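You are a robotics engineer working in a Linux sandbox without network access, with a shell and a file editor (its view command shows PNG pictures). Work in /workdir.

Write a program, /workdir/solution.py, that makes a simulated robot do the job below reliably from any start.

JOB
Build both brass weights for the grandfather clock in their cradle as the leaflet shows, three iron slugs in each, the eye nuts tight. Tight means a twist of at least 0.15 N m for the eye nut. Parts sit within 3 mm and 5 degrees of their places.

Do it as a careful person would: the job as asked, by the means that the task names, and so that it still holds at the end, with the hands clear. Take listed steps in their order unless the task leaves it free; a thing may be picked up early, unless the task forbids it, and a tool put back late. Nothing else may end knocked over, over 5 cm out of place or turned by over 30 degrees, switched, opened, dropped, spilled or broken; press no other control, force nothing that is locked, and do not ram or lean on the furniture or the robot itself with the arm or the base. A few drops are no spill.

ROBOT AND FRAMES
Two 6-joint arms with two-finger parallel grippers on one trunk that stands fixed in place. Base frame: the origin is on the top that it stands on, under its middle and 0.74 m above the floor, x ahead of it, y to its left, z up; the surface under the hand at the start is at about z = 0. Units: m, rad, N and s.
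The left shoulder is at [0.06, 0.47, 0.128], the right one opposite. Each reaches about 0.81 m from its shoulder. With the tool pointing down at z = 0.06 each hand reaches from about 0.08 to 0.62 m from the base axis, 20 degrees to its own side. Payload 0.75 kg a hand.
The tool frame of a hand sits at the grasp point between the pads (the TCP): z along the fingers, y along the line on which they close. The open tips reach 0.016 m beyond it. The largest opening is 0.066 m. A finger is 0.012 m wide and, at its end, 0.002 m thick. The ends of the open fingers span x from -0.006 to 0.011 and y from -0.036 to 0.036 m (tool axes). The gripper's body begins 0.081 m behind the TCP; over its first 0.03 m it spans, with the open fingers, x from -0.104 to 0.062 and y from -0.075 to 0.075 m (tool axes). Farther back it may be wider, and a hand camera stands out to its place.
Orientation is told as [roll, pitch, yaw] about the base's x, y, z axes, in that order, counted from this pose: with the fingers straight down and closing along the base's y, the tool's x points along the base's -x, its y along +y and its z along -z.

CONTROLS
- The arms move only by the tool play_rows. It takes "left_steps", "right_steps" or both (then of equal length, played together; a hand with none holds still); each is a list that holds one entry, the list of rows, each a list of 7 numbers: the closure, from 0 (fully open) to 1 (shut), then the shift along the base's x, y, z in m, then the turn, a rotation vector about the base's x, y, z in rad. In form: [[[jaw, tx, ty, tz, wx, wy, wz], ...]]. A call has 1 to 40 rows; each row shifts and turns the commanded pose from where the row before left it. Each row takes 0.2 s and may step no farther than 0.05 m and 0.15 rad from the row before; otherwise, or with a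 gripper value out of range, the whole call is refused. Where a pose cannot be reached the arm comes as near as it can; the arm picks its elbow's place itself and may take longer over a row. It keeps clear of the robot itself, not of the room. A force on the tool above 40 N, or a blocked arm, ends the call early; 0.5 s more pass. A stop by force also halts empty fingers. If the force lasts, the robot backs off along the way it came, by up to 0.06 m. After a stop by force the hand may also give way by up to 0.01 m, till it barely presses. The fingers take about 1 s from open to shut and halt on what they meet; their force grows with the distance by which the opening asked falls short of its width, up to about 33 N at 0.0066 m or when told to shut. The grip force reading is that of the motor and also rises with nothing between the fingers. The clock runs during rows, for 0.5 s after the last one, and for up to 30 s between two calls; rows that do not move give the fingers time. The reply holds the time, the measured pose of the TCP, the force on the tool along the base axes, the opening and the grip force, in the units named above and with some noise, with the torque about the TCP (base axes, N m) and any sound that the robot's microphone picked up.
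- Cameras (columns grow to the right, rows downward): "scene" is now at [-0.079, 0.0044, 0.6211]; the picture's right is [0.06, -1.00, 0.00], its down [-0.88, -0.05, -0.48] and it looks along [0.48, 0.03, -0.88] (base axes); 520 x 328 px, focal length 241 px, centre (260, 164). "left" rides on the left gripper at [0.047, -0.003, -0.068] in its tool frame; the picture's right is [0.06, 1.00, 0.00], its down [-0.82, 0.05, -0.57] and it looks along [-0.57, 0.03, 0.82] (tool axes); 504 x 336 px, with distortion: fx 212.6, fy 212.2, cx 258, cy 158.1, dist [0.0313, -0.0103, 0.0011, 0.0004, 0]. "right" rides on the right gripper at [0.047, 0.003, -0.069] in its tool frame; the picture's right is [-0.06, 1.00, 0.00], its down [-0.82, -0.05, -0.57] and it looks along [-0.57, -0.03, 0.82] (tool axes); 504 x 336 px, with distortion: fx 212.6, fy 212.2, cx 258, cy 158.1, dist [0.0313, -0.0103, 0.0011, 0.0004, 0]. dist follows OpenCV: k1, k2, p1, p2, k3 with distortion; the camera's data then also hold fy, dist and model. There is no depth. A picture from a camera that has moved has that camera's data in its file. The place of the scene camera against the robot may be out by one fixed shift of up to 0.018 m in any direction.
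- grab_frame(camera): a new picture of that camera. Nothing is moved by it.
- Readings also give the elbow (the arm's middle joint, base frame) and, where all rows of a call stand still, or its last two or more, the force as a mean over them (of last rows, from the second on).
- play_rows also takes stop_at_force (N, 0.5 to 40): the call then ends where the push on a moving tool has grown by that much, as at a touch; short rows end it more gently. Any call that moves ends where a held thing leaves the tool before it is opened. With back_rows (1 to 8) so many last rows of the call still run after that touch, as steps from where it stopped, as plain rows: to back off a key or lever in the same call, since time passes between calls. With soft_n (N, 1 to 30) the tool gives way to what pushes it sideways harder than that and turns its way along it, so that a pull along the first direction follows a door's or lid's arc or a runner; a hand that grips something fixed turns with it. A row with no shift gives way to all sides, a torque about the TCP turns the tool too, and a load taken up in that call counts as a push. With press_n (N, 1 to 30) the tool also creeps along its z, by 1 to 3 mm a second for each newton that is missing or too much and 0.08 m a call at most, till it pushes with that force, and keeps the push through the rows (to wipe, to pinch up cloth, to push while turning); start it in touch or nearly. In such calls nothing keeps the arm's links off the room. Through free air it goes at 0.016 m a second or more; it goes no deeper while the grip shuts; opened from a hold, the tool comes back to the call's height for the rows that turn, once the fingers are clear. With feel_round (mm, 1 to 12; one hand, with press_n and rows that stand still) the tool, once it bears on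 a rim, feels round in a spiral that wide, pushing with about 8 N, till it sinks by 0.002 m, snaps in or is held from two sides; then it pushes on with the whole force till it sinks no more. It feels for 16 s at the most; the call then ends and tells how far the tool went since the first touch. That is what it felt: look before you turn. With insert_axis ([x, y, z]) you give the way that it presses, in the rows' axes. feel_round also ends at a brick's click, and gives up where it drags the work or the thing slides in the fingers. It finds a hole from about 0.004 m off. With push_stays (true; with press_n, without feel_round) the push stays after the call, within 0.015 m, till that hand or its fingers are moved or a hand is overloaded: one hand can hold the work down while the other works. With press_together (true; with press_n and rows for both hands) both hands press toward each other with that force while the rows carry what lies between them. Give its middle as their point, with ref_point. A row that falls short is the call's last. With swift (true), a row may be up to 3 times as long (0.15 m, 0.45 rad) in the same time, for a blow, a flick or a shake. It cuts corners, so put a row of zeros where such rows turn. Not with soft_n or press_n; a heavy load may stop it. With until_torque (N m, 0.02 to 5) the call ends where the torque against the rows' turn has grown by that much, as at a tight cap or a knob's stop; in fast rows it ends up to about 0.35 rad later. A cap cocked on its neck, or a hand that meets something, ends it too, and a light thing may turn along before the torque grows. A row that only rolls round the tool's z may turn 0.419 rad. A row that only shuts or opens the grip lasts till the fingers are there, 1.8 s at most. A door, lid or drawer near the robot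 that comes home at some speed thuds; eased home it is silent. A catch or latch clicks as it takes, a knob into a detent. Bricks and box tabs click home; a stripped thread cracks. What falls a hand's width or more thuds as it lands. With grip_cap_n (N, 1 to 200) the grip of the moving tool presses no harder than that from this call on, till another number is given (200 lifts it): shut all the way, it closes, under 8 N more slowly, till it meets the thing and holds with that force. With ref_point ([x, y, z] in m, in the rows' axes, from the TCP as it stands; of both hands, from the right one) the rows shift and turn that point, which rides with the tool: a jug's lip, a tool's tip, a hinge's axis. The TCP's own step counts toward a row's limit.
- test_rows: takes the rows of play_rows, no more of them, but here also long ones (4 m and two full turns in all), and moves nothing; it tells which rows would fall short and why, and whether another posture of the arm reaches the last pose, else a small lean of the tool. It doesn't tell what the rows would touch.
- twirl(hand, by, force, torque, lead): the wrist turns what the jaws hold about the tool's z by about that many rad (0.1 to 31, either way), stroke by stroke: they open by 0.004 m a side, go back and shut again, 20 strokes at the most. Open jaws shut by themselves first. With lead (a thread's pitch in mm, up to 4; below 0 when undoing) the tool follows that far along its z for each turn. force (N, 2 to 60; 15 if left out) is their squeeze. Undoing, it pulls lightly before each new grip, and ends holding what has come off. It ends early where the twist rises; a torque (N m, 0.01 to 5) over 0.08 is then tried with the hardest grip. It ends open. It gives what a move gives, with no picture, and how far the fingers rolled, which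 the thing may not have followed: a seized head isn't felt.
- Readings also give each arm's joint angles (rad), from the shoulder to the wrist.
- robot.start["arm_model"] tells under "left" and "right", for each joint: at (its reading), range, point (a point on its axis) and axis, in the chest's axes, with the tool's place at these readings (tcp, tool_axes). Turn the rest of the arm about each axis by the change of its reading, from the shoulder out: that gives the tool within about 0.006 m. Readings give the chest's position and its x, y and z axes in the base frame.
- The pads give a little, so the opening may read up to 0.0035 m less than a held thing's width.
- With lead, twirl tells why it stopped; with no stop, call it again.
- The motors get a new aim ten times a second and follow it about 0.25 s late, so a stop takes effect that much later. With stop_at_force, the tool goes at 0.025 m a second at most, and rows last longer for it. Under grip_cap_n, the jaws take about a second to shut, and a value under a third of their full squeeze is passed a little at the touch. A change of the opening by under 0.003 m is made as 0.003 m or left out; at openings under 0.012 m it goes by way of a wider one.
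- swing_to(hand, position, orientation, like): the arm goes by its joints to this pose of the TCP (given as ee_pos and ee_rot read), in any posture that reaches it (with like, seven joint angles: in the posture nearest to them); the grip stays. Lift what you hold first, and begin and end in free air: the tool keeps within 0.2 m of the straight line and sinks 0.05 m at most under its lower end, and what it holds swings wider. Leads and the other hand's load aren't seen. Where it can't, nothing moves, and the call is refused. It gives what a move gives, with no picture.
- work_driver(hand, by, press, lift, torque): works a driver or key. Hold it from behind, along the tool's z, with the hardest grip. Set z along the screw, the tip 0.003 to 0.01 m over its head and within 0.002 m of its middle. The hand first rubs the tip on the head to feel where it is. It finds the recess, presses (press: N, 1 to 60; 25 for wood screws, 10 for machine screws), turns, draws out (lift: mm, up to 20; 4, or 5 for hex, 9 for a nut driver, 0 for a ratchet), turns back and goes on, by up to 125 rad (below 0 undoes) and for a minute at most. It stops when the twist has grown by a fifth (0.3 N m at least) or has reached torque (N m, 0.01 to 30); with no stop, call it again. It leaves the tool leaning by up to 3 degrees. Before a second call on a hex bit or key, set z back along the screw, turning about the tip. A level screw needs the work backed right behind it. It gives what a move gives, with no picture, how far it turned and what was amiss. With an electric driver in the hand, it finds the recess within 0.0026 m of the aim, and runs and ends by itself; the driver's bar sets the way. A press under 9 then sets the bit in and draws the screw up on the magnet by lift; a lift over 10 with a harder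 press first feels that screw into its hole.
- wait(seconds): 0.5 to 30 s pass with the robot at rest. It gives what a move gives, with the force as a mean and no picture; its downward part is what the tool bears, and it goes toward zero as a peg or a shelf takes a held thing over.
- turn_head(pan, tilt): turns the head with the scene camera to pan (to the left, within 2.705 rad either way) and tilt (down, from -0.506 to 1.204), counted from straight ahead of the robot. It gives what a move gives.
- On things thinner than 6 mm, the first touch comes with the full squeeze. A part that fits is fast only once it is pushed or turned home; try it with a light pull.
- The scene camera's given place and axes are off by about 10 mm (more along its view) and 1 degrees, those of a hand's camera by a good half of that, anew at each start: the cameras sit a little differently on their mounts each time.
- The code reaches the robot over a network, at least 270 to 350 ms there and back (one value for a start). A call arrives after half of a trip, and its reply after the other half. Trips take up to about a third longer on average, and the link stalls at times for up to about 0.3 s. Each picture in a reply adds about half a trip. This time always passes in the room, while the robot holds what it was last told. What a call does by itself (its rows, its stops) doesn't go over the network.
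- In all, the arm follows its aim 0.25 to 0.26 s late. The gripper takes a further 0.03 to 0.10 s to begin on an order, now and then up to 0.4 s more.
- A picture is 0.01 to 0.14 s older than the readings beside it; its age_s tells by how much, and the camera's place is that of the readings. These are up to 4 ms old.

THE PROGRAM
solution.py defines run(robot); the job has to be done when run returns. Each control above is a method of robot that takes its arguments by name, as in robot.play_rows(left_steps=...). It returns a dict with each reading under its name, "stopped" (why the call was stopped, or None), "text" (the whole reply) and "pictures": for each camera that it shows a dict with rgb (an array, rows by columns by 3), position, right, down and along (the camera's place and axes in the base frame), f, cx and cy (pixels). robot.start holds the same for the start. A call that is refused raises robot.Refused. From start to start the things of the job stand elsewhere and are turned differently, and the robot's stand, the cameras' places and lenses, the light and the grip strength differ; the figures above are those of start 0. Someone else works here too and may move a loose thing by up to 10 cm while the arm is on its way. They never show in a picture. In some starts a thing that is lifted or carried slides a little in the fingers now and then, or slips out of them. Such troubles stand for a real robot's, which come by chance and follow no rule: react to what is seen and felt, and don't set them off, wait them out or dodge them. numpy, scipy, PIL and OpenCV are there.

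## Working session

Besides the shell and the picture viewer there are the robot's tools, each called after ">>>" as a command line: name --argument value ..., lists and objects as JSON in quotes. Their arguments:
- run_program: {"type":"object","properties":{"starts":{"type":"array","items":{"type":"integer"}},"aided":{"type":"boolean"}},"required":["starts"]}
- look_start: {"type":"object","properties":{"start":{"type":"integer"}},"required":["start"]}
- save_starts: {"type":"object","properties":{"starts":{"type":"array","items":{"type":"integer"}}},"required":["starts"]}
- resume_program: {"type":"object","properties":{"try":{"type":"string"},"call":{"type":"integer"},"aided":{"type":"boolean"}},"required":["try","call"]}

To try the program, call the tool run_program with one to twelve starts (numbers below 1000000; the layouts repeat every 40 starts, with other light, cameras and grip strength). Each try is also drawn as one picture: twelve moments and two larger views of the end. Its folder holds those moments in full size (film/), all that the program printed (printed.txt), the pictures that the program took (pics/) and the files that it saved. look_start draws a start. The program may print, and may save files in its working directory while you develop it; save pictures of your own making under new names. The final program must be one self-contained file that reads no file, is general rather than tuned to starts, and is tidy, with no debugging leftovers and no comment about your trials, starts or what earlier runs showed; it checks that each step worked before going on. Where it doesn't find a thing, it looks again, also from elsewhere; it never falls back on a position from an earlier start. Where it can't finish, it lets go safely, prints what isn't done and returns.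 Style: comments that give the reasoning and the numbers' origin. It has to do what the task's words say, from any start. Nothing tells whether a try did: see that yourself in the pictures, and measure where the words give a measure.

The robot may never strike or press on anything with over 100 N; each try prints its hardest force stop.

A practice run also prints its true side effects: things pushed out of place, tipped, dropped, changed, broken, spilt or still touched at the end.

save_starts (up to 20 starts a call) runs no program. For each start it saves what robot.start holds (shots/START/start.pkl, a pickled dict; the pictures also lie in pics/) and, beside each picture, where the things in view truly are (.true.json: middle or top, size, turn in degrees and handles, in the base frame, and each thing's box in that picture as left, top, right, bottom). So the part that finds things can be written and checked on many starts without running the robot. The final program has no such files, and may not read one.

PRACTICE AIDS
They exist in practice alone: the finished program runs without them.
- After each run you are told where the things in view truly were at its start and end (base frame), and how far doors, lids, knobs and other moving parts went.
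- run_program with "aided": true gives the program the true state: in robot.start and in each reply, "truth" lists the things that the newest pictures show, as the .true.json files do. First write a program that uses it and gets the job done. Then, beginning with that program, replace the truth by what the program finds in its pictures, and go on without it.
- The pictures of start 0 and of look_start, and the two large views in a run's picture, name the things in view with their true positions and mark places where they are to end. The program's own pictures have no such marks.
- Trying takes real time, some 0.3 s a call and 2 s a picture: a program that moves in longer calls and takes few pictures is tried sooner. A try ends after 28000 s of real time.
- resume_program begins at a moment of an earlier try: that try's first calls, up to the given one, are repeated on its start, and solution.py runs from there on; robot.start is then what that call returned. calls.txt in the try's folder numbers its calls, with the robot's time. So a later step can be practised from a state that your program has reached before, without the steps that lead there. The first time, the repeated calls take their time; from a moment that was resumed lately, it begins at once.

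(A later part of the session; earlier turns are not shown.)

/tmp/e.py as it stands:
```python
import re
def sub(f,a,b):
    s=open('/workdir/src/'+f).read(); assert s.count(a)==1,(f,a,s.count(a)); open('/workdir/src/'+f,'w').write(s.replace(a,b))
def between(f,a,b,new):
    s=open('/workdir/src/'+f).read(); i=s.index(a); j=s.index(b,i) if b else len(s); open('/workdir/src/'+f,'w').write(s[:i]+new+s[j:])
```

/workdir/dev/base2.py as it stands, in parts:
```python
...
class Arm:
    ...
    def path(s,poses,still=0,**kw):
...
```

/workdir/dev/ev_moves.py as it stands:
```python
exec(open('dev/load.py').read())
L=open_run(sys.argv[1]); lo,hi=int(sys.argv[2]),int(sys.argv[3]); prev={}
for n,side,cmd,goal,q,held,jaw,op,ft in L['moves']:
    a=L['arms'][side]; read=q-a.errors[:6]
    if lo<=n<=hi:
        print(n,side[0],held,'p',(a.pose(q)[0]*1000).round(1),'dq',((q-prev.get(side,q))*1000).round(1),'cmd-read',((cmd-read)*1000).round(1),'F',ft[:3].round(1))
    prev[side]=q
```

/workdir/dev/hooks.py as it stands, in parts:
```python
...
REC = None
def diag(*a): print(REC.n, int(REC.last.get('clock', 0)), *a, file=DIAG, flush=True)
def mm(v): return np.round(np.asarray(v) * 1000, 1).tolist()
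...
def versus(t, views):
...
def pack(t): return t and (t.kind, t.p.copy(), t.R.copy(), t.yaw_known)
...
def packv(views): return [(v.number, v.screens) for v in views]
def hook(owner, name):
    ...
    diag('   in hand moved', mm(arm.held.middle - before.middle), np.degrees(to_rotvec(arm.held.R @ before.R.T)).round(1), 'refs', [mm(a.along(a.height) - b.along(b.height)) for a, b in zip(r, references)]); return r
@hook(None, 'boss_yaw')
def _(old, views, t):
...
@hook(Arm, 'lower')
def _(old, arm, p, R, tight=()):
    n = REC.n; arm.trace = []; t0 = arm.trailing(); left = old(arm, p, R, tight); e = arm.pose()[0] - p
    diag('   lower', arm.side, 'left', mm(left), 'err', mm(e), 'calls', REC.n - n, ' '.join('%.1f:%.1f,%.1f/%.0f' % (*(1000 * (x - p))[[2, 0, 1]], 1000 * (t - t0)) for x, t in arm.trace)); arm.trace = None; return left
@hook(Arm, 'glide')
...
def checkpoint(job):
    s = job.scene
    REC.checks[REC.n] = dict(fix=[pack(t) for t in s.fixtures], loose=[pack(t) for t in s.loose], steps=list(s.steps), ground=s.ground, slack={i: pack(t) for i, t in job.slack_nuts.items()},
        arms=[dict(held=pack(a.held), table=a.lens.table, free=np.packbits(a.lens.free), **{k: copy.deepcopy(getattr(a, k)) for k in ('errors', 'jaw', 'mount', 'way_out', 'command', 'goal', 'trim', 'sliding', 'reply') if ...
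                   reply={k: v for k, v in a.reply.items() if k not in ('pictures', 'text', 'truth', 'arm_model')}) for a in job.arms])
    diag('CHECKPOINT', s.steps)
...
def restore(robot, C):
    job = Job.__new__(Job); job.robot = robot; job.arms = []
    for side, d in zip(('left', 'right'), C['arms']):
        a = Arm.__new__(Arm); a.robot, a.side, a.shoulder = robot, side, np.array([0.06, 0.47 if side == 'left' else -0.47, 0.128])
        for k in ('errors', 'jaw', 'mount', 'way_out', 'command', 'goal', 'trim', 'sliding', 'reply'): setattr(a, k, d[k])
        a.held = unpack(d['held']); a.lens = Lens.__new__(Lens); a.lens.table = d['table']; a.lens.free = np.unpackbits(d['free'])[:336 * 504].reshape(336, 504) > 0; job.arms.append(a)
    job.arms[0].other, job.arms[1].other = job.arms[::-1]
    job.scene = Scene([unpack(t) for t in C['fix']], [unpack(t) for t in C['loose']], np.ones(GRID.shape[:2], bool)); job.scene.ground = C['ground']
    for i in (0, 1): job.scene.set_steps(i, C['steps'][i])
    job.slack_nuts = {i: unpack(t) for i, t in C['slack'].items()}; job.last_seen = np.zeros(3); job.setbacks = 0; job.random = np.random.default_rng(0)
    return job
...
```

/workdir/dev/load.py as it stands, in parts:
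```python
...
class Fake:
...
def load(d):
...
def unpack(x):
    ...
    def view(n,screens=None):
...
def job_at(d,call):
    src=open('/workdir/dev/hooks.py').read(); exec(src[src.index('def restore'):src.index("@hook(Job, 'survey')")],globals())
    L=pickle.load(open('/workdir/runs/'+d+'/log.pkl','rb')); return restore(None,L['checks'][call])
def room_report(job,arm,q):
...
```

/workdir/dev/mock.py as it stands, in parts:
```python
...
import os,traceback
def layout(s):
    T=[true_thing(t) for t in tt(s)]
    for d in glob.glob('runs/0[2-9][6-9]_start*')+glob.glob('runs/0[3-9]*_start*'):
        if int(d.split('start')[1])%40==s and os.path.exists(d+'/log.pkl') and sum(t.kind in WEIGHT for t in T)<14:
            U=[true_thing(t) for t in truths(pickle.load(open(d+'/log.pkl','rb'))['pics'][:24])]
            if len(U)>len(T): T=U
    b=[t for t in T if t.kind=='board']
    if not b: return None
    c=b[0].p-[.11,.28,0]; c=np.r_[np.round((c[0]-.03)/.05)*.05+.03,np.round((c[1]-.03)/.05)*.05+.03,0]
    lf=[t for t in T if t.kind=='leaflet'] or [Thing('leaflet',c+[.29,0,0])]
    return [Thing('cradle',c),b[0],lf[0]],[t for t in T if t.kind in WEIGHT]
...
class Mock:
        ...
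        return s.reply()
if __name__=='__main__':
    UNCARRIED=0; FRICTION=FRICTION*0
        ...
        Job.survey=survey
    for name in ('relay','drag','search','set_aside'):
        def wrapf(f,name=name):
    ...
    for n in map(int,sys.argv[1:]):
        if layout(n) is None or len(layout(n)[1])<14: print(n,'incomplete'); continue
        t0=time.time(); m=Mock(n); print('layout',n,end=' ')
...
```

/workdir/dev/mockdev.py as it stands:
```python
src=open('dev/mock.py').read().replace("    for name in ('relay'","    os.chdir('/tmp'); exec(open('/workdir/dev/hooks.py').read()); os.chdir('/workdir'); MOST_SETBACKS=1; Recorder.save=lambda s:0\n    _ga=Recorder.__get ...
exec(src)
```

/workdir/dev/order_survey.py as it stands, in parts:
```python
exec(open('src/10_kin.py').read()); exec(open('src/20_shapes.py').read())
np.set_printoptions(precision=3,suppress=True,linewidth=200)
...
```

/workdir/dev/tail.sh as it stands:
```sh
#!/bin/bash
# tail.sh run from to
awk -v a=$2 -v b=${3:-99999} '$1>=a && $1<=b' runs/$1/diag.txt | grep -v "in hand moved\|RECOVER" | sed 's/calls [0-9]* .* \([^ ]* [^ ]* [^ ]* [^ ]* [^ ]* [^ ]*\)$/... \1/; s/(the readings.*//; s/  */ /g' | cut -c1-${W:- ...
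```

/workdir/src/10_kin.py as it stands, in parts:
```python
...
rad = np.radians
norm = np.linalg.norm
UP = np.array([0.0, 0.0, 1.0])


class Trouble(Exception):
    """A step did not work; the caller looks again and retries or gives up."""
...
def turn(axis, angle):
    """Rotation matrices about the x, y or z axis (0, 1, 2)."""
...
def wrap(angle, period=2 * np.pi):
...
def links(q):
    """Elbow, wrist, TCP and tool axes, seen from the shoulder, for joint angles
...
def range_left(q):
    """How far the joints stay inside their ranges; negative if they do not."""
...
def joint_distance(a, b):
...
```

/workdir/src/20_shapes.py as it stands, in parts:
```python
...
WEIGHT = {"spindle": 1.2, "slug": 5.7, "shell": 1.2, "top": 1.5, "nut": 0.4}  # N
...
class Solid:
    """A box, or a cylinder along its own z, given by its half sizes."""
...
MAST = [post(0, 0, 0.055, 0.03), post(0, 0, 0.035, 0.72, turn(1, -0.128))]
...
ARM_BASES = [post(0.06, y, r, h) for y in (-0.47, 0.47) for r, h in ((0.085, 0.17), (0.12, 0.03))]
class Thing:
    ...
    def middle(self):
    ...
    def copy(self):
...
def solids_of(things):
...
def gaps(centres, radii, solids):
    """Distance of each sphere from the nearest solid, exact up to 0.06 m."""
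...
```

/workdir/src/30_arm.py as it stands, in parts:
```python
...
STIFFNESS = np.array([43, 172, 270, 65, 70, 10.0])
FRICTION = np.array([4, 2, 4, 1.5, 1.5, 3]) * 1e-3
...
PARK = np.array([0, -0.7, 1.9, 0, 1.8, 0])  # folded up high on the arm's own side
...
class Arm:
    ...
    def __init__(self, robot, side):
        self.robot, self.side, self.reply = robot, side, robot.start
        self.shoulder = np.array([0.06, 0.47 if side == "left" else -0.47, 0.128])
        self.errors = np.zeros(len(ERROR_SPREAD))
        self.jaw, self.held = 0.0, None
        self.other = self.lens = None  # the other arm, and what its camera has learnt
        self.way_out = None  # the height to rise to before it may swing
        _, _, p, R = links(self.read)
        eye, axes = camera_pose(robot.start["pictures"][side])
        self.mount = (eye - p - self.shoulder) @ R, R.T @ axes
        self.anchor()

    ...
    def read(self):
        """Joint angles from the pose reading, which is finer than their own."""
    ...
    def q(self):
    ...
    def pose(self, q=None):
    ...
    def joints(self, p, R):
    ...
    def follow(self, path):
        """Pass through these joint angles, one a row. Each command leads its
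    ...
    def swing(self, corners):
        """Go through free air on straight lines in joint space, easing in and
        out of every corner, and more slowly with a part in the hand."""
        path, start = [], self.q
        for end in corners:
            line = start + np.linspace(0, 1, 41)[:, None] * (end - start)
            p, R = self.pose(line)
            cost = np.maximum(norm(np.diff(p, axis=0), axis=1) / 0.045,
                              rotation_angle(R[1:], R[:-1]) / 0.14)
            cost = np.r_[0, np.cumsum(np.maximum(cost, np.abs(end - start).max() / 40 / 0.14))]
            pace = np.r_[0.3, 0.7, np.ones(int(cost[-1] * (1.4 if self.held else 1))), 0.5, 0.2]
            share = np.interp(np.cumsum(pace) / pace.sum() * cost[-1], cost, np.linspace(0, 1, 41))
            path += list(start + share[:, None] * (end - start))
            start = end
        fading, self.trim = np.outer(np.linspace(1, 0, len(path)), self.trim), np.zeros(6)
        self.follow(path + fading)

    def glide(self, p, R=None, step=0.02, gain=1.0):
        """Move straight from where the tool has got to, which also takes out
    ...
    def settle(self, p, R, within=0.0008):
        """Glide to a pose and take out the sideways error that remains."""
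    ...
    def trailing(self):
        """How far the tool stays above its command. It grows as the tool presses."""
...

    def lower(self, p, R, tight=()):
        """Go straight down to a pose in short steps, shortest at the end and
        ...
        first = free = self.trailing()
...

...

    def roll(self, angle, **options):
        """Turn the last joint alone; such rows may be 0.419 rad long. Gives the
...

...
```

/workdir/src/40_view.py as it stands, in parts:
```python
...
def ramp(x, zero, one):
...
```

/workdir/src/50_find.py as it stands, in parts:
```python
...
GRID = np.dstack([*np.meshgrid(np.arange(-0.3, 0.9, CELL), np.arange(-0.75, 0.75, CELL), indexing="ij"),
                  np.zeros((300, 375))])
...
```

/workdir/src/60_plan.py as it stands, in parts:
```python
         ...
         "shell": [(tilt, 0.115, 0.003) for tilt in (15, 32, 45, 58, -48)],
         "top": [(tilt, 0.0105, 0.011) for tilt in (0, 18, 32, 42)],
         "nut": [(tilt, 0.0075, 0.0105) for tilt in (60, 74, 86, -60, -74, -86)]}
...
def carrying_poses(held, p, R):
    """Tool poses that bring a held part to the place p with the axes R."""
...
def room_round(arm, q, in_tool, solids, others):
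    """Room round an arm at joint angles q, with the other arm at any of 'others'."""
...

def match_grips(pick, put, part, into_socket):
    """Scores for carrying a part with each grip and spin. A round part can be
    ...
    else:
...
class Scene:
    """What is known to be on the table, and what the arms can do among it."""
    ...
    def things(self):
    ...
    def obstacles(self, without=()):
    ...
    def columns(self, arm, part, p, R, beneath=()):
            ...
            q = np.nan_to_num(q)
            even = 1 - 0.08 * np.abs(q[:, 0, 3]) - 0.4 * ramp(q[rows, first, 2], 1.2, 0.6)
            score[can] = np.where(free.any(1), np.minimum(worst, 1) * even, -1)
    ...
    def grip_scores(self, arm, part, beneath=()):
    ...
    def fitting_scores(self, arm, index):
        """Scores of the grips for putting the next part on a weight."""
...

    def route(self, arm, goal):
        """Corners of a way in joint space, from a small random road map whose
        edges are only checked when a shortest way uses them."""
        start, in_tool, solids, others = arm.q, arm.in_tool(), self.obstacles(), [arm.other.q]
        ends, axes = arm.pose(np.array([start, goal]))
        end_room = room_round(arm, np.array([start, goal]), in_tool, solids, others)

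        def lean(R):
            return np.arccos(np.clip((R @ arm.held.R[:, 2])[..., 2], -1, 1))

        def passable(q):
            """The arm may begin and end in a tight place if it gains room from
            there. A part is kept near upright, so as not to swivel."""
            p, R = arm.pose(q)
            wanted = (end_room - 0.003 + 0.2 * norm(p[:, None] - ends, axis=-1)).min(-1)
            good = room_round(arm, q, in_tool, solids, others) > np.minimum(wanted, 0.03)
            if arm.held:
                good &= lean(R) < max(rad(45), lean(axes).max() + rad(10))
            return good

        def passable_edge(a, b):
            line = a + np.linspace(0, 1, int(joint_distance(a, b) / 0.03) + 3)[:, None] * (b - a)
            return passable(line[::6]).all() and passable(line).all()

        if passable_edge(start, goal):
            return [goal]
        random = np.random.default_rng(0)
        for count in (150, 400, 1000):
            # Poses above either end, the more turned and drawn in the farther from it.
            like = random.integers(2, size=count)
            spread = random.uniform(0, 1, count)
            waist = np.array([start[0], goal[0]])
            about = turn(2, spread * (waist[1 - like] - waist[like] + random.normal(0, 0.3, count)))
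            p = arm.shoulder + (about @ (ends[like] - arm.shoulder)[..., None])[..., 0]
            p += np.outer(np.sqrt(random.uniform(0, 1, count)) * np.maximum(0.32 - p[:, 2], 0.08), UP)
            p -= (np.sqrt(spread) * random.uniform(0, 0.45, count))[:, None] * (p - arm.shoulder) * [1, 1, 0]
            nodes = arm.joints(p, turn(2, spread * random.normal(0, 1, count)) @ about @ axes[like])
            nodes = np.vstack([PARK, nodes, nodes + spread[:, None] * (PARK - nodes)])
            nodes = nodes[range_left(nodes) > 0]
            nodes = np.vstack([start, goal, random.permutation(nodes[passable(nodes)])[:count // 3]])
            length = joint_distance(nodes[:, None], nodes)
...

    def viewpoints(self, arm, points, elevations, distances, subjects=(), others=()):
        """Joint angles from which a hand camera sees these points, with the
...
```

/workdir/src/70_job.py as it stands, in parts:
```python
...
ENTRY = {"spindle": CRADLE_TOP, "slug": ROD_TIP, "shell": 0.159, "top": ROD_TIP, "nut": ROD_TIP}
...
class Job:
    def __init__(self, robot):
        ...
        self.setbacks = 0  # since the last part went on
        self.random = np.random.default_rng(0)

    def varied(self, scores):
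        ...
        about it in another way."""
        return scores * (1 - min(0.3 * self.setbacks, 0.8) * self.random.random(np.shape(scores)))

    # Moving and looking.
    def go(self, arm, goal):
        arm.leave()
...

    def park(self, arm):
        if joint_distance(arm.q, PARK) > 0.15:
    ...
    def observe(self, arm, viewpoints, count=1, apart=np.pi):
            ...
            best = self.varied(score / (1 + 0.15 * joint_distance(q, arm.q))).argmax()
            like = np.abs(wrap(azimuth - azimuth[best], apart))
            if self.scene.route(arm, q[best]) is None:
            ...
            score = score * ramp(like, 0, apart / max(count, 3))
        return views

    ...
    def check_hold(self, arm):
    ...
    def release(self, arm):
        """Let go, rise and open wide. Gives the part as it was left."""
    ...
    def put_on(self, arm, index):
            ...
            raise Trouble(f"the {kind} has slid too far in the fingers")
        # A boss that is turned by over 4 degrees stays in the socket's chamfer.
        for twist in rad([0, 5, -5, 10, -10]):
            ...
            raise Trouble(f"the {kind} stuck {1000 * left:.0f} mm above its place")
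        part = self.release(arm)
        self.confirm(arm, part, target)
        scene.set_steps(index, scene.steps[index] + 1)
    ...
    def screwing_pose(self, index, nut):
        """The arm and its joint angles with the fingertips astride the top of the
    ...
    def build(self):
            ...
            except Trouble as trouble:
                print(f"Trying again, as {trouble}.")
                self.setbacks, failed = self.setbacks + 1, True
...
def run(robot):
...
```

```bash
cd /workdir && cp -r src bak/src_c && python - <<'EOF'
exec(open('/tmp/e.py').read())
between('30_arm.py','    def lower(self','    def roll(self','''    def give(self):
        """How far the tool yields to a push from below (m/N): some 0.4 mm close
        to the shoulder, four times that far out."""
        z = links(self.q + 1e-6 * np.eye(7, 6))[2][:, 2]
        return (((z[:6] - z[6]) / 1e-6) ** 2 / STIFFNESS).sum() + 0.0001

    def lower(self, p, R, tight=(), near=0.002):
        """Go straight down to a pose in short steps, shortest at the end and
        about the given heights above it. The trailing tells the push: this stops
        at a light touch when it is near, and at a firm one before. Friction makes
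        the tool trail too, so the count begins anew while it still gets on.
        Gives the height that is left."""
        light, firm, most = np.clip(self.give() * np.array([3, 7, 15]), [0.0015, 0.003, 0.005], [0.005, 0.012, 0.025])
        marks, reached = np.array([0, *tight]), self.pose()[0][2] - p[2]
        first = free = self.trailing()
        for _ in range(80):
            left = self.pose()[0][2] - p[2]
            if left < reached - 0.0015:
                reached, free = left, min(self.trailing(), free + light)
            pressing = self.trailing() - free
            if left < 0.0005 or pressing > (light if left < near else firm) or self.trailing() - first > most:
                break
            ahead = (left - marks)[left - marks > -0.006].min()
            step = min(np.clip(ahead - 0.005, min(light, 0.0025), min(most, 0.02)), left + 0.0005)
            self.glide(p + (left - step) * UP, R, step=0.007, gain=0.6)
        if pressing > 0.8 * light:  # ease off, lest the hand jump when it lets go
            here, axes = self.pose()
            self.trim = self.trim + self.joints(here + (pressing - 0.4 * light) * UP, axes) - self.q
            self.follow(self.goal[None])
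        return left

    def leave(self):
        """Rise straight out of a tight place. A load far out may take more than one pull."""
        height, self.way_out = self.way_out or 0.0, None
        p, R = self.pose()
        for _ in range(3):
            if self.pose()[0][2] < height - 0.005:
                self.glide(np.r_[p[:2], height], R)

''')
sub('30_arm.py','''        self.way_out = None  # the height to rise to before it may swing
''','''        self.way_out = None  # the height to rise to before it may swing
        self.trail = [PARK]  # corners of its last swings, which show a way back
''')
sub('30_arm.py','''        fading, self.trim =''','''        self.trail = self.trail[-12:] + list(corners)
        fading, self.trim =''')
between('60_plan.py','    def route(self','    def viewpoints(self','''    def route(self, arm, goal):
        """Corners of a way in joint space, from a small random road map whose
        edges are only checked when a shortest way uses them. It keeps 0.03 m of
        room, or less where there is no other way."""
        start, in_tool, solids, others = arm.q, arm.in_tool(), self.obstacles(), [arm.other.q]
        ends, axes = arm.pose(np.array([start, goal]))
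        end_room = room_round(arm, np.array([start, goal]), in_tool, solids, others)

        def lean(R):
            return np.arccos(np.clip((R @ arm.held.R[:, 2])[..., 2], -1, 1))

        def passable(q, margin):
            """The arm may begin and end in a tight place if it gains room from
            there. A part is kept near upright, so as not to swivel."""
            p, R = arm.pose(q)
            wanted = (end_room - 0.003 + 6 * margin * norm(p[:, None] - ends, axis=-1)).min(-1)
            good = room_round(arm, q, in_tool, solids, others) > np.minimum(wanted, margin)
            if arm.held:
                good &= lean(R) < max(rad(45), lean(axes).max() + rad(10))
            return good

        def passable_edge(a, b, margin):
            line = a + np.linspace(0, 1, int(joint_distance(a, b) / margin) + 3)[:, None] * (b - a)
            return passable(line[::6], margin).all() and passable(line, margin).all()

        if passable_edge(start, goal, 0.03):
            return [goal]
        for count, margin in ((150, 0.03), (400, 0.03), (600, 0.022), (1200, 0.015)):
            nodes = way_points(arm, goal, count)
            nodes = np.vstack([start, goal, nodes[passable(nodes, margin)][:count // 3]])
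            length = joint_distance(nodes[:, None], nodes)
            cost, checked = length + 0.15 + 0.1 * length**2, set()
            while len(checked) < count:
                total, before = dijkstra(cost, indices=0, return_predecessors=True)
                if not np.isfinite(total[1]):
                    break
                way = [1]
                while way[0] != 0:
                    way.insert(0, before[way[0]])
                for edge in zip(way, way[1:]):
                    if edge not in checked:
                        checked.add(edge)
                        if not passable_edge(*nodes[list(edge)], margin):
                            cost[edge] = cost[edge[::-1]] = np.inf
                            break
                else:
                    return list(nodes[way[1:]])
        return None

''')
sub('60_plan.py','''def match_grips(pick''','''def way_points(arm, goal, count):
    """Postures to go by: those that the arm came by, then random ones. These
    lie close to either end, or above it and the more turned and drawn in the
    farther from it."""
    ends, like = np.array([arm.q, goal]), RANDOM.integers(2, size=count)
    p, R = arm.pose(ends[like])
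    spread = RANDOM.uniform(0, 1, count)
    about = turn(2, spread * (ends[1 - like, 0] - ends[like, 0] + RANDOM.normal(0, 0.3, count)))
    p = arm.shoulder + (about @ (p - arm.shoulder)[..., None])[..., 0]
    p += np.outer(np.sqrt(RANDOM.uniform(0, 1, count)) * np.maximum(0.32 - p[:, 2], 0.08), UP)
    p -= (np.sqrt(spread) * RANDOM.uniform(0, 0.45, count))[:, None] * (p - arm.shoulder) * [1, 1, 0]
    above = arm.joints(p, turn(2, spread * RANDOM.normal(0, 1, count)) @ about @ R)
    close = ends[like] + spread[:, None] * RANDOM.normal(0, [0.15, 0.3, 0.3, 0.5, 0.4, 0.6], (count, 6))
    nodes = RANDOM.permutation(np.vstack([above, above + spread[:, None] * (PARK - above), close[::2]]))
    nodes = np.vstack([PARK, *arm.trail, nodes])
    return nodes[range_left(nodes) > 0]


def match_grips(pick''')
sub('60_plan.py','0.4 * ramp(q[rows, first, 2], 1.2, 0.6)','0.6 * ramp(q[rows, first, 2], 1.2, 0.6)')
sub('60_plan.py','(tilt, 0.0105, 0.011) for tilt in (0, 18, 32, 42)','(tilt, 0.0105, 0.012) for tilt in (0, 18, 32, 42)')
sub('10_kin.py','''UP = np.array([0.0, 0.0, 1.0])
''','''UP = np.array([0.0, 0.0, 1.0])
RANDOM = np.random.default_rng(0)
''')
sub('70_job.py','''        self.random = np.random.default_rng(0)
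''','')
sub('70_job.py','self.random.random','RANDOM.random')
between('70_job.py','    def go(self','    def park(self','''    def reach(self, arm, goal):
        """Swing to these joint angles if there is a free way. Gives whether there was."""
        arm.leave()
        if not arm.held:
            arm.jaw = 0.0
        way = self.scene.route(arm, goal)
        if way:
            arm.swing(way)
        return bool(way)

    def go(self, arm, goal):
        if not self.reach(arm, goal):
            raise Trouble(f"the {arm.side} arm finds no free way")

''')
between('70_job.py','            like = np.abs(wrap(azimuth','        return views','''            if self.reach(arm, q[best]):
                views.append(self.view(arm))
                score = score * ramp(np.abs(wrap(azimuth - azimuth[best], apart)), 0, apart / max(count, 3))
            else:
                score = score * (joint_distance(q, q[best]) > 0.5)
''')
between('70_job.py','        # A boss that is turned by over 4','        part = self.release(arm)\n        self.confirm','''        # The fingertips that hold a top may meet the shell's rim first; from
        # there it drops in. A boss turned by over 4 degrees stays in the chamfer.
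        near = 0.006 if kind == "top" else 0.002
        for twist in rad([0, 5, -5, 10, -10]):
            p, R = carrying_poses(arm.held, target, turn(2, yaw + twist))
            arm.settle(p + (ENTRY[kind] + 0.012 - height) * UP, R)
            left = arm.lower(p, R, [ENTRY[kind] - height], near)
            self.check_hold(arm)
            if not (kind == "spindle" and 0.008 < left < 0.0125):
                break
        else:
            arm.held.yaw_known = False
        if left > near + 0.0015 * (kind != "nut"):
            raise Trouble(f"the {kind} stuck {1000 * left:.0f} mm above its place")
''')
s=open('dev/hooks.py').read()
s=s.replace("def _(old, arm, p, R, tight=()):\n    n = REC.n; arm.trace = []; t0 = arm.trailing(); left = old(arm, p, R, tight);","def _(old, arm, p, R, *a, **k):\n    n = REC.n; arm.trace = []; t0 = arm.trailing(); left = old(arm, p, R, *a, **k);")
s=s.replace("'left', mm(left), 'err'","'give %.2f' % (1000 * arm.give()), 'left', mm(left), 'err'")
s=s.replace("a.held = unpack(d['held']);","a.trail = d.get('trail', [PARK]); a.held = unpack(d['held']);").replace("'sliding', 'reply') if k != 'reply'}","'sliding', 'trail')}")
s=s.replace("; job.random = np.random.default_rng(0)","")
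s=s.replace("@hook(None, 'boss_yaw')","""@hook(None, 'fit_held')
def _(old, views, *a):
    r = old(views, *a); diag('   measure', r[1].kind, mm(r[1].p), 'share %.2f' % r[0], 'pics', [v.number for v in views], versus(r[1], views)); REC.events.append(('measure', packv(views), pack(r[1]))); return r
@hook(None, 'boss_yaw')""")
open('dev/hooks.py','w').write(s)
EOF
cat > /tmp/t.py <<'EOF'
exec(open('dev/load.py').read())
for d,c in (('029_start83',481),('029_start90',483)):
    j=job_at(d,c); print(d,j.scene.steps,[(a.held and a.held.kind,a.pose()[0].round(3),a.way_out) for a in j.arms])
    for a in j.arms:
        if joint_distance(a.q,PARK)>0.15:
            room_report(j,a,a.q)
            for k in range(4):
                t=time.time(); w=j.scene.route(a,PARK); print(a.side,w and len(w),round(time.time()-t,1))
EOF
OMP_NUM_THREADS=1 python /tmp/t.py; W=200 dev/tail.sh 029_start83 465 500;  W=200 dev/tail.sh 029_start90 465 500
```

```text
029_start83 [5, 4] [(None, array([-0.146, -0.039,  0.174]), None), (None, array([ 0.224, -0.474,  0.309]), None)]
    other 0.358 own 0.237 range 0.44 [-2.16  0.55  1.07  0.6   1.37 -1.36]
left None 7.8
left None 7.5
left None 7.5
left None 7.6
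029_start90 [5, 4] [(None, array([0.218, 0.469, 0.301]), None), ('shell', array([ 0.42 , -0.115,  0.161]), None)]
    cradle 0.0252 sphere 41
    leaflet 0.0292 sphere 28
    stack 5 0.0285 sphere 13
    table 0.0274 sphere 41
    other 0.474 own 0.202 range 0.37 [ 0.68  0.61  0.92  0.25  1.7  -1.83]
right 3 0.5
right 3 0.1
right 2 0.5
right 3 0.5
474 1003 lower right left 0.3 err [0.2, 0.2, 0.3] ... 66.3:1.3,-0.2/1 44.3:0.1,-0.6/-1 24.0:-0.5,-0.6/-1 4.3:-0.0,0.1/-2 2.4:-0.1,-0.0/-1 0.3:0.2,0.2/-1
474 1003 release shell finger tilt 31 open 0.0555 q [ 1.28 0.05 1.9 0.09 0.66 -0.19]
478 1007 in_place shell [181.9, -29.4, 29.4] sup 69 0.92 pics [94, 95] err [1.6, 1.0, 0.4] tilt 0.4/0 yaw -39.7/166.0
478 1007 CHECKPOINT [5, 4]
478 1007 PICK left shell[-63.2, -146.9, 0.0] 
481 1019 locate shell [-63.6, -145.9, 0.0] sup 101 0.94 pics [96] err [2.4, 0.1, -0.0] tilt 0.0/0 yaw -21.9/156.0
481 1019 TROUBLE a shell cannot be reached after all
481 1019 CHECKPOINT [5, 4]
481 1019 PICK right shell[-63.6, -145.9, 0.0] 
481 1019 TROUBLE the left arm finds no free way
481 1019 CHECKPOINT [5, 4]
481 1019 PICK right shell[-63.6, -145.9, 0.0] 
481 1019 TROUBLE the left arm finds no free way
481 1019 CHECKPOINT [5, 4]
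481 1019 PICK right shell[-63.6, -145.9, 0.0] 
481 1019 TROUBLE the left arm finds no free way
481 1019 CHECKPOINT [5, 4]
481 1019 PICK right shell[-63.6, -145.9, 0.0] 
481 1019 TROUBLE the left arm finds no free way
465 935 lower right left 0.5 err [-0.4, -0.4, 0.5] ... 0.9:-0.1,-0.2/1 0.7:0.1,0.8/2 0.7:0.4,1.2/4 0.6:0.3,1.0/5 0.5:-0.1,0.8/6 0.5:-0.2,-0.3/7
465 935 release shell finger tilt 32 open 0.0554 q [ 0.9 -0.02 1.97 -0. 0.64 0.02]
469 940 in_place shell [332.9, -126.8, 29.5] sup 85 0.93 pics [91, 92] err [2.8, 4.4, 0.5] tilt 0.2/0 yaw 30.4/-7.0
469 940 CHECKPOINT [5, 4]
469 940 RELAY shell[421.5, -112.9, 0.0]
469 940 PICK right shell[421.5, -112.9, 0.0] 
472 950 locate shell [421.1, -113.3, 0.0] sup 124 0.96 pics [93] err [3.1, 2.7, -0.0] tilt 0.0/0 yaw 14.8/126.0
474 955 locate shell [421.0, -112.9, 0.0] sup 27 0.27 pics [94] err [3.0, 3.1, -0.0] tilt 0.0/0 yaw 14.8/126.0
481 965 lower right left -2.6 err [-2.4, -1.1, -2.6] calls 5 19.4:-0.0,0.2/0 5.9:-1.0,-0.3/1 4.7:-0.2,0.4/2 1.3:-0.4,0.2/1 -2.6:-2.4,-1.1/-1
483 968 SET_ASIDE right
483 968 TROUBLE the right arm finds no free way
483 968 TROUBLE the right arm finds no free way
483 968 CHECKPOINT [5, 4]
483 968 PUT_ON right 1
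483 968 SET_ASIDE right
483 968 TROUBLE the right arm finds no free way
483 968 TROUBLE the right arm finds no free way
483 968 CHECKPOINT [5, 4]
483 968 PUT_ON right 1
483 968 SET_ASIDE right
483 968 TROUBLE the right arm finds no free way
483 968 TROUBLE the right arm finds no free way
483 968 CHECKPOINT [5, 4]
483 968 PUT_ON right 1
483 968 SET_ASIDE right
483 968 TROUBLE the right arm finds no free way
483 968 TROUBLE the right arm finds no free way
483 968 CHECKPOINT [5, 4]
483 968 PUT_ON right 1
483 968 SET_ASIDE right
483 968 TROUBLE the right arm finds no free way
483 968 TROUBLE the right arm finds no free way
483 968 SET_ASIDE right
483 968 TROUBLE the right arm finds no free way
```

```bash
cd /workdir && cat > /tmp/t.py <<'EOF'
exec(open('dev/load.py').read())
j=job_at('029_start83',481); a=j.arms[0]; s=j.scene
print([(t.kind,t.p.round(2)) for t in s.things()], s.doubtful)
for u in np.linspace(0,1,11):
    q=a.q+u*(PARK-a.q); print(round(u,1),a.pose(q)[0].round(3)); room_report(j,a,q)
n=way_points(a,PARK,400); r=room_round(a,n,a.in_tool(),s.obstacles(),[a.other.q]); print(len(n),(r>0.03).mean())
print(np.histogram(n[r>0.03][:,0],bins=np.arange(-2.6,1,.2)))
EOF
OMP_NUM_THREADS=1 python /tmp/t.py; python dev/ev_moves.py 029_start83 478 481 | cut -c1-150
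```

```text
[('cradle', array([0.18, 0.03, 0.  ])), ('board', array([0.29, 0.31, 0.  ])), ('leaflet', array([ 0.47, -0.07,  0.  ])), ('shell', array([-0.06, -0.15,  0.  ])), ('top', array([ 0.27, -0.14,  0.  ])), ('top', array([ 0.1 , -0.26,  0.  ])), ('nut', array([-0.  , -0.2 ,  0.01])), ('nut', array([ 0.22, -0.33,  0.01])), ('stack 5', array([ 0.18, -0.03,  0.  ])), ('stack 4', array([0.18, 0.09, 0.  ]))] []
0.0 [-0.146 -0.039  0.174]
    other 0.358 own 0.237 range 0.44 [-2.16  0.55  1.07  0.6   1.37 -1.36]
0.1 [-0.03  -0.039  0.204]
    mast -0.0426 sphere 30
    other 0.336 own 0.231 range 0.6 [-1.94  0.42  1.15  0.54  1.41 -1.23]
0.2 [ 0.077 -0.011  0.231]
    mast -0.0173 sphere 40
    other 0.347 own 0.225 range 0.62 [-1.73  0.3   1.24  0.48  1.46 -1.09]
0.3 [0.168 0.039 0.254]
    other 0.368 own 0.221 range 0.58 [-1.51  0.17  1.32  0.42  1.5  -0.96]
0.4 [0.237 0.105 0.274]
    other 0.432 own 0.217 range 0.54 [-1.29  0.05  1.4   0.36  1.54 -0.82]
0.5 [0.283 0.181 0.289]
    other 0.499 own 0.214 range 0.5 [-1.08 -0.08  1.48  0.3   1.58 -0.68]
0.6 [0.305 0.259 0.301]
    other 0.573 own 0.205 range 0.45 [-0.86 -0.2   1.57  0.24  1.63 -0.55]
0.7 [0.305 0.331 0.308]
    other 0.644 own 0.189 range 0.41 [-0.65 -0.33  1.65  0.18  1.67 -0.41]
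0.8 [0.287 0.393 0.311]
    other 0.705 own 0.174 range 0.37 [-0.43 -0.45  1.73  0.12  1.71 -0.27]
0.9 [0.257 0.44  0.31 ]
    other 0.753 own 0.158 range 0.32 [-0.22 -0.58  1.82  0.06  1.76 -0.14]
1.0 [0.22  0.471 0.306]
    other 0.786 own 0.142 range 0.28 [ 0.  -0.7  1.9  0.   1.8  0. ]
907 0.836824696802646
(array([  3,  19,  31,  11,  22,  45,  42,  30,  32,  55, 151, 130, 148,  34,   5,   1,   0]), array([-2.6, -2.4, -2.2, -2. , -1.8, -1.6, -1.4, -1.2, -1. , -0.8, -0.6, -0.4, -0.2,  0. ,  0.2,  0.4,  0.6,  0.8]))
479 r None p [ 224.4 -473.7  309.3] dq [-1295.6  -699.3   540.9   -54.    561.7   127. ] cmd-read [  0.5 -17.4  16.3  -1.5  -8.3   9.1] F [2.7 0.8 2.7
480 l None p [-146.4  -38.7  174. ] dq [-424.2  738.4 -874.5 -183.3  438.3 -169.1] cmd-read [  3.6   4.4 -18.7   3.3   0.6   8.8] F [-0.5 -0.4  2.9]
```

```bash
cd /workdir && python - <<'EOF'
exec(open('/tmp/e.py').read())
between('60_plan.py','    nodes = RANDOM.permutation(np.vstack([above','    return nodes[range_left','''    folded = above + RANDOM.uniform(0, 1, (count, 1)) * (PARK - above) * BUT_WAIST
    nodes = RANDOM.permutation(np.vstack([above, folded, close[::2]]))
    nodes = np.vstack([PARK, ends + (PARK - ends) * BUT_WAIST, *arm.trail, nodes])
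''')
sub('60_plan.py','''    """Postures to go by: those that the arm came by, then random ones. These
    lie close to either end, or above it and the more turned and drawn in the
    farther from it."""
''','''    """Postures to go by: folded ones, those that the arm came by, then random
    ones. These lie close to either end, or above it and the more turned and
    drawn in the farther from it."""
    but_waist = np.arange(6) > 0
''')
s=open('src/60_plan.py').read().replace('BUT_WAIST','but_waist'); open('src/60_plan.py','w').write(s)
EOF
cat > /tmp/t.py <<'EOF'
exec(open('dev/load.py').read())
for d,c in (('029_start83',481),('029_start90',483)):
    j=job_at(d,c)
    for a in j.arms:
        if joint_distance(a.q,PARK)>0.15:
            for k in range(4):
                t=time.time(); w=j.scene.route(a,PARK); print(a.side,w and len(w),round(time.time()-t,1))
j=job_at('029_start83',481); p=[t for t in j.scene.loose if t.kind=='shell'][0]
for a in j.arms: print(a.side,j.scene.grip_scores(a,p).max(1).round(2),j.scene.fitting_scores(a,1).max(1).round(2))
EOF
OMP_NUM_THREADS=1 python /tmp/t.py; cat src/50_find.py | sed -n 1,140p
```

```text
left 4 0.2
left None 7.1
left None 7.1
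left None 6.8
right 2 0.1
right 3 0.4
right 2 0.5
right 2 0.2
left [-1. -1. -1. -1. -1.] [1.   1.   0.94 0.92 0.93]
right [1.   0.97 0.95 0.94 0.95] [-1.    0.06  0.27 -0.1   0.23]


# ------------------------------------------------------- fitting and finding
# How far a thing may be from where it is thought to be: shifts, then turns.
ON_TABLE = np.array([0.02, 0.02, 0, 0, 0, 0.5])


def fit(views, things, reaches, spread=ON_TABLE, axes=np.eye(3), pointing=0.001, calibrate=False):
    """Move things until their outlines lie on the edges in the pictures, by
    robust Gauss-Newton steps. Each camera may also point wrong by a little
    (rad); with calibrate, the errors of the arms are fitted as well. A spread
    and its axes are given for all things or for each. Gives what remains of
    each spread."""
    arms = list(dict.fromkeys(view.arm for view in views)) if calibrate else []
    spread, axes = np.broadcast_to(spread, (len(things), 6)), np.broadcast_to(axes, (len(things), 3, 3))
    scale = np.concatenate([spread.ravel(), np.repeat(np.broadcast_to(pointing, len(views)), 3)]
                           + [ERROR_SPREAD] * len(arms))
    first_view, first_arm = spread.size, spread.size + 3 * len(views)
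    state = np.zeros(len(scale))
    for k, arm in enumerate(arms):
        state[first_arm + 17 * k:][:17] = arm.errors / ERROR_SPREAD
    sensitivities = [view.sensitivity() for view in views] if calibrate else []
    for reach in reaches:
        blocks = []
        for v, view in enumerate(views):
            for t, thing in enumerate(things):
                if norm(thing.middle - view.eye) > 0.6:
                    continue
                for material, points, normals in view.outline(thing):
                    miss, strength = view.edges(material, points, normals, reach)
                    moved = view.project(points[:, None] + 1e-5 * np.eye(4, 3))
                    rate = np.nan_to_num(((moved[:, :3] - moved[:, 3:]) * normals[:, None]).sum(-1) / 1e-5)
                    camera = -np.c_[rate, np.cross(points - view.eye, rate)]
                    rows = np.c_[rate @ axes[t], np.cross(points - thing.middle, rate) @ axes[t], camera[:, 3:]]
                    index = np.r_[6 * t:6 * t + 6, first_view + 3 * v:first_view + 3 * v + 3]
                    if calibrate:
                        rows = np.c_[rows, camera @ sensitivities[v]]
                        index = np.r_[index, first_arm + 17 * arms.index(view.arm) + np.arange(17)]
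                    blocks.append((index, rows * scale[index], miss, strength))
        step = np.zeros(len(scale))
        for width in (reach, reach / 2, reach / 4):
            matrix, vector = np.eye(len(scale)), -state
            for index, rows, miss, strength in blocks:
                weighted = rows.T * (strength / (1 + ((miss - rows @ step[index]) / width)**2))
                matrix[np.ix_(index, index)] += weighted @ rows
                vector[index] += weighted @ miss
            step = np.linalg.solve(matrix, vector)
        state = state + step
        for thing, frame, motion in zip(things, axes, (step * scale)[:first_view].reshape(-1, 6)):
            twist = from_rotvec(frame @ motion[3:])
            thing.p = thing.middle + frame @ motion[:3] + twist @ (thing.p - thing.middle)
            thing.R = twist @ thing.R
        for k, arm in enumerate(arms):
            arm.errors = (state * scale)[first_arm + 17 * k:][:17]
        for view, twist in zip(views, (state * scale)[first_view:first_arm].reshape(-1, 3)):
            view.eye, view.axes = view.arm.camera(view.read)
            view.axes = from_rotvec(twist) @ view.axes
    return (np.sqrt(np.diag(np.linalg.inv(matrix))) * scale)[:first_view].reshape(-1, 6)


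def landmarks(view):
    """Slugs, discs and nuts that stand free on the green in a picture: a class
    number, the height of their middle, and the ray to it."""
    found = []
    for material in ("iron", "brass"):
        mask = cv2.morphologyEx(np.uint8(view.maps[material] > 127), cv2.MORPH_CLOSE, np.ones((5, 5)))
        mask = cv2.morphologyEx(mask, cv2.MORPH_OPEN, np.ones((3, 3)))
        for contour in cv2.findContours(mask, cv2.RETR_EXTERNAL, cv2.CHAIN_APPROX_NONE)[0]:
            hull = cv2.convexHull(contour)
            moments = cv2.moments(hull)
            if moments["m00"] < 60:
                continue
            middle = np.array([moments["m10"], moments["m01"]]) / moments["m00"]
            around = contour[:, 0] + 5 * unit(contour[:, 0] - middle)
            ray = view.rays(middle)[0]
            down = -(view.axes @ ray)[2]
            if down < 0.45 or view.looks("free", around).mean() < 0.95 or view.looks("table", around).mean() < 0.5:
                continue
            area = moments["m00"] * ray[2]**3 * ((view.eye[2] - 0.015) / down / view.focal[0])**2
            if material == "iron" and 0.0012 < area < 0.004:
                found.append((0, 0.021, *ray))
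            elif material == "brass" and 0.0012 < area < 0.0036:
                found.append((1, 0.014, *ray))
            elif material == "brass" and 0.0003 < area < 0.0012:
                found.append((2, 0.007, *ray))
    return np.array(found).reshape(-1, 5)


def align_landmarks(views, arms):
    """Rough calibration: change the arms' errors until each landmark falls on
    one spot of the table from all views. Marks of one class attract each other
    within a width that shrinks from the errors' size to a few millimetres.
    Gives the share of the marks that have found a partner."""
    marks = [landmarks(view) for view in views]
    sensitivities = [view.sensitivity() * ERROR_SPREAD for view in views]
    source = np.repeat(np.arange(len(views)), [len(m) for m in marks])
    kind = np.concatenate(marks)[:, 0]
    related = (kind[:, None] == kind) & (source[:, None] != source)
    for width in np.geomspace(0.035, 0.004, 24):
        spots, rates = [], []
        for view, mark, sensitivity in zip(views, marks, sensitivities):
            rays = mark[:, 2:] @ view.axes.T
            reach = rays * ((mark[:, 1] - view.eye[2]) / rays[:, 2])[:, None]
            moved = sensitivity[:3].T + np.cross(sensitivity[3:].T, reach[:, None])
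            rate = np.zeros((len(mark), len(arms), 17, 2))
            rate[:, arms.index(view.arm)] = moved[..., :2] - moved[..., 2:] * (rays[:, :2] / rays[:, 2:])[:, None]
            spots.append((view.eye + reach)[:, :2])
            rates.append(rate.reshape(len(mark), 17 * len(arms), 2))
        spots, rates = np.concatenate(spots), np.concatenate(rates)
        pull = related * np.exp(-((spots[:, None] - spots)**2).sum(-1) / (2 * width**2))
        weight = pull / (pull.sum(1, keepdims=True) + 0.1)
        laplacian = (np.diag((weight + weight.T).sum(1)) - weight - weight.T) / width**2
        state = np.concatenate([arm.errors / ERROR_SPREAD for arm in arms])
        matrix = np.eye(len(state)) + sum(rates[..., i].T @ laplacian @ rates[..., i] for i in (0, 1))
        vector = state + sum(rates[..., i].T @ laplacian @ spots[:, i] for i in (0, 1))
        for arm, errors in zip(arms, (state - np.linalg.solve(matrix, vector)).reshape(-1, 17)):
            arm.errors = errors * ERROR_SPREAD
        for view in views:
            view.eye, view.axes = view.arm.camera(view.read)
    return (pull.max(1) > 0.5).mean()


def support(views, thing):
    """How well the pictures bear a thing out: a count of the outline points
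    that lie on an edge less those that speak against it, and the same as a
    share. Points that something else hides count for nothing on the table, and
    a little against a thing that is aloft, where no table can show instead."""
    good = bad = 0.0
    for view in views:
        if norm(thing.middle - view.eye) < 0.6:
            for material, points, normals in view.outline(thing):
                miss, strength = view.edges(material, points, normals, 2)
                hit = strength * np.exp(-(miss / 1.6)**4)
                uv, high = view.project(points), aloft(points)
                # The outer 0.006 m of a slug's flank mirror the table.
                depth = np.maximum(view.pixels(0.006 * (material == "iron"), points), 2.5)
                wrong = view.looks("table", uv - depth[:, None] * normals)
                if material != "steel":
                    wrong = wrong + 0.5 * (1 - high) * view.looks(material, uv + 2.5 * normals)
                wrong = np.maximum(wrong, 0.3 * high * (hit < 0.1))
```

```bash
cd /workdir && python - <<'EOF'
exec(open('/tmp/e.py').read())
between('60_plan.py','        # The window sill runs','    def columns','''        # The window sill runs along behind the leaflet. A hand that went round
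        # the back of the mast would hardly find its way home.
        sill = Solid(self.cradle.p + [0.65, 0, 0], (0.2, 2, 0.22))
        divide = Solid((-0.2, 0, 0.45), (0.2, 0, 0.3))
        things = [thing for thing in self.things() if thing not in without]
        return solids_of(things) + MAST + ARM_BASES + [sill, divide] + self.doubtful

''')
EOF
cat > dev/pmock.py <<'EOF'
# planning-only mock: perfect arms, no pictures
exec(open('dev/load.py').read())
sys.path.insert(0,'.'); from tools_truth import things as tt
import os,traceback
src=open('dev/mock.py').read(); exec(src[src.index('def layout'):src.index("if __name__")])
UNCARRIED=(0,0); FRICTION=FRICTION*0
for k in WEIGHT: WEIGHT[k]=0
def survey(self):
    for a in self.arms: a.swing([PARK])
    c=self.robot.fix[0].p; g=GRID
    self.scene=Scene([t.copy() for t in self.robot.fix],[t.copy() for t in self.robot.parts],(g[...,0]>-.2)&(g[...,0]<c[0]+.45)&(np.abs(g[...,1])<.7))
Job.survey=survey
class V:
    def shows(s,*a): return False
Job.view=lambda j,a:V()
Job.locate=lambda *a,**k:None
Job.measure=lambda j,a,v,r=():r
Job.confirm=lambda *a:None
def search(j):
    j.scene.loose=[t.copy() for t in j.robot.parts if gaps(t.middle[None],np.zeros(1),j.scene.cradle.solids()[:1])[0]>0.004 and t.p[2]<0.028]; j.scene.doubtful=[]
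Job.search=search
boss_yaw=lambda v,t:RANDOM.uniform(-.78,.78)
Job.tighten_=Job.tighten
def tighten(j,i):
    arm,(lo,hi)=j.screwing_pose(i,j.slack_nuts[i]); j.park(arm.other); j.go(arm,hi); del j.slack_nuts[i]
Job.tighten=tighten
if hasattr(Job,'inspect'): Job.inspect=lambda j:None
Mock.pic=lambda s,k:(lambda p,R:dict(position=p+R@s.mount[0],**dict(zip(('right','down','along'),(R@s.mount[1]).T))))(*s.pose[k])
NOWAY=[0]
_r=Scene.route
def route(s,a,g):
    w=_r(s,a,g); NOWAY[0]+=w is None; return w
Scene.route=route
for name in ('relay','drag','search','set_aside'):
    def wrapf(f,name=name):
        def g(self,*a):
            r=f(self,*a); print('',name[:5],getattr(a[0],'kind','') if a else '',{True:'',None:'',False:'NO'}[r],end=';'); return r
        return g
    setattr(Job,name,wrapf(getattr(Job,name)))
Job.report=lambda j:print(' ->',j.scene.steps,end='')
_print=print
def print(*a,**k):
    k.setdefault('end',' | '); _print(*[str(x).replace('Trying again, as ','T:') for x in a],**k)
if __name__=='__main__':
  for n in map(int,sys.argv[1:]):
    if layout(n) is None or len(layout(n)[1])<14: _print(n,'incomplete'); continue
    t0=time.time(); m=Mock(n); print('L',n,end=' '); NOWAY[0]=0
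    try: run(m)
    except Exception: traceback.print_exc()
    _print('  clock',int(m.clock),'cpu',int(time.time()-t0),'noway',NOWAY[0],'worst',m.worst[0],flush=True)
EOF
export OMP_NUM_THREADS=1; (timeout 560 python dev/pmock.py $(seq 0 19) > /tmp/pm0.txt 2>&1 &) ; timeout 560 python dev/pmock.py $(seq 20 39) > /tmp/pm1.txt 2>&1; sleep 5; cat /tmp/pm0.txt /tmp/pm1.txt | cut -c1-330
```

```text
L 0  set_a  ; relay slug ; drag nut ; relay nut ; -> [7, 7]  clock 1011 cpu 12 noway 0 worst 0.0152
L 1  drag nut ; relay nut ; -> [7, 7]  clock 1000 cpu 8 noway 0 worst 0.0141
L 2  relay slug NO; relay slug NO; relay slug NO; relay slug NO; relay slug NO; relay slug NO; relay slug NO; set_a  ; relay shell ; relay slug NO; relay slug NO;T:no slug can be reached. |  searc  ; relay slug NO; relay slug NO; relay spindle NO; relay spindle NO;T:no slug can be reached. |  searc  ; relay slug NO; relay slug N
L 3  drag nut ; relay nut ; drag nut ; relay nut ; -> [7, 7]  clock 1045 cpu 11 noway 0 worst 0.0076
L 4  relay slug NO; relay slug NO; relay slug NO; relay slug NO; relay slug NO; relay slug NO; relay slug NO; set_a  ; relay shell ; relay slug NO; relay slug NO; set_a  ; relay shell ; relay slug NO; relay slug NO;T:no slug can be reached. |  searc  ; relay slug NO; relay slug NO; relay spindle NO; relay spindle NO;T:no slug ca
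L 5  set_a  ; relay slug ; set_a  ; relay slug ; drag nut ; relay nut ; -> [7, 7]  clock 1027 cpu 8 noway 0 worst 0.0127
L 6  -> [7, 7]  clock 947 cpu 7 noway 0 worst 0.0168
L 7  drag nut ; relay nut ; -> [7, 7]  clock 941 cpu 8 noway 0 worst 0.0232
L 8  relay slug NO; relay slug NO; relay slug NO; relay slug NO; relay slug NO; relay slug NO; relay slug NO; drag nut NO; relay nut NO; set_a  ; relay shell ; relay slug NO; relay slug NO; drag nut ; relay nut ; relay slug NO; relay slug NO; drag nut ; relay nut ; relay slug NO; relay slug NO; drag nut ; relay nut ; relay slug 
L 9  set_a  ; relay spindle ; set_a  ; relay slug ; drag nut ; relay nut ; -> [7, 7]  clock 1066 cpu 14 noway 0 worst 0.0096
L 10  drag nut ; relay nut ; -> [7, 7]  clock 968 cpu 11 noway 0 worst 0.0088
L 11 T:the left arm finds no free way. |  set_a  ; relay slug ; drag nut ; relay nut ; drag nut ; relay nut ; -> [7, 7]  clock 1056 cpu 18 noway 1 worst 0.0142
L 12  drag nut ; relay nut ; -> [7, 7]  clock 955 cpu 9 noway 0 worst 0.0088
L 13  set_a  ; relay slug ; drag nut ; relay nut ; drag nut NO; relay nut NO; drag nut NO; relay nut NO;T:no nut can be reached. |  searc  ; drag nut NO; relay nut NO; drag nut NO; relay nut NO;T:no nut can be reached. |  searc  ; drag nut NO; relay nut NO; drag nut NO; relay nut NO;T:no nut can be reached. |  searc  ; drag nut 
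L 14  set_a  ; set_a  ; relay top ; -> [7, 7]  clock 1017 cpu 8 noway 0 worst 0.012
L 20  drag nut ; relay nut ; -> [7, 7]  clock 984 cpu 9 noway 0 worst 0.0099
L 21  drag nut ; relay nut ; -> [7, 7]  clock 1007 cpu 9 noway 0 worst 0.0096
L 22  relay slug NO; relay slug NO; relay slug NO; relay slug NO; relay slug NO; relay slug NO; relay slug NO;T:no slug can be reached. |  searc  ; relay slug NO; relay slug NO; relay spindle NO; relay spindle NO;T:no slug can be reached. |  searc  ; relay slug NO; relay slug NO; relay spindle NO; relay spindle NO;T:no slug can 
L 23  set_a  ; relay slug ; -> [7, 7]  clock 971 cpu 9 noway 0 worst 0.0122
L 24  -> [7, 7]  clock 988 cpu 7 noway 0 worst 0.0122
L 25 T:the left arm finds no free way. | T:the left arm finds no free way. | T:the left arm finds no free way. | T:the left arm finds no free way. |  drag nut ; relay nut ; drag nut ; relay nut ; -> [7, 7]  clock 1004 cpu 36 noway 4 worst 0.0126
L 26  -> [7, 7]  clock 914 cpu 8 noway 0 worst 0.0204
L 27  relay shell NO; set_a  ; relay top ; relay shell NO;T:no shell can be reached. |  searc  ; relay shell NO; relay spindle NO; relay spindle NO;T:no shell can be reached. |  searc  ; relay shell NO; relay spindle NO; relay spindle NO;T:no shell can be reached. |  searc  ; relay shell NO; relay spindle NO; relay spindle NO;T:
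L 28  set_a  ; relay slug ; set_a  ; relay slug ; drag nut ; relay nut ; drag nut NO; relay nut NO; drag nut NO; relay nut NO;T:no nut can be reached. |  searc  ; drag nut NO; relay nut NO; drag nut NO; relay nut NO;T:no nut can be reached. |  searc  ; drag nut NO; relay nut NO; drag nut NO; relay nut NO;T:no nut can be reached.
L 29  set_a  ; drag nut ; relay nut ; -> [7, 7]  clock 998 cpu 9 noway 0 worst 0.0118
L 30  drag nut ; relay nut ; -> [7, 7]  clock 935 cpu 9 noway 0 worst 0.0169
L 31  relay slug NO; relay slug NO; relay slug NO; relay slug NO; relay slug NO; relay slug NO; relay slug NO;T:no slug can be reached. |  searc  ; relay slug NO; relay slug NO; relay spindle NO; relay spindle NO;T:no slug can be reached. |  searc  ; relay slug NO; relay slug NO; relay spindle NO; relay spindle NO;T:no slug can 
L 32  drag nut ; relay nut ; drag nut ; relay nut ; -> [7, 7]  clock 1021 cpu 9 noway 0 worst 0.0166
33 incomplete
L 34  set_a  ; relay slug ; -> [7, 7]  clock 962 cpu 7 noway 0 worst 0.016
L 35  set_a  ; relay shell ; drag nut ; relay nut ; drag nut ; relay nut ; -> [7, 7]  clock 1045 cpu 9 noway 0 worst 0.0104
36 incomplete
L 37  drag nut ; relay nut ; -> [7, 7]  clock 955 cpu 8 noway 0 worst 0.0168
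L 38 T:the left arm finds no free way. |  drag nut ; relay nut ; drag nut ; relay nut ; -> [7, 7]  clock 981 cpu 15 noway 1 worst 0.021
L 39  drag nut ; relay nut ; -> [7, 7]  clock 975 cpu 8 noway 0 worst 0.0144
```

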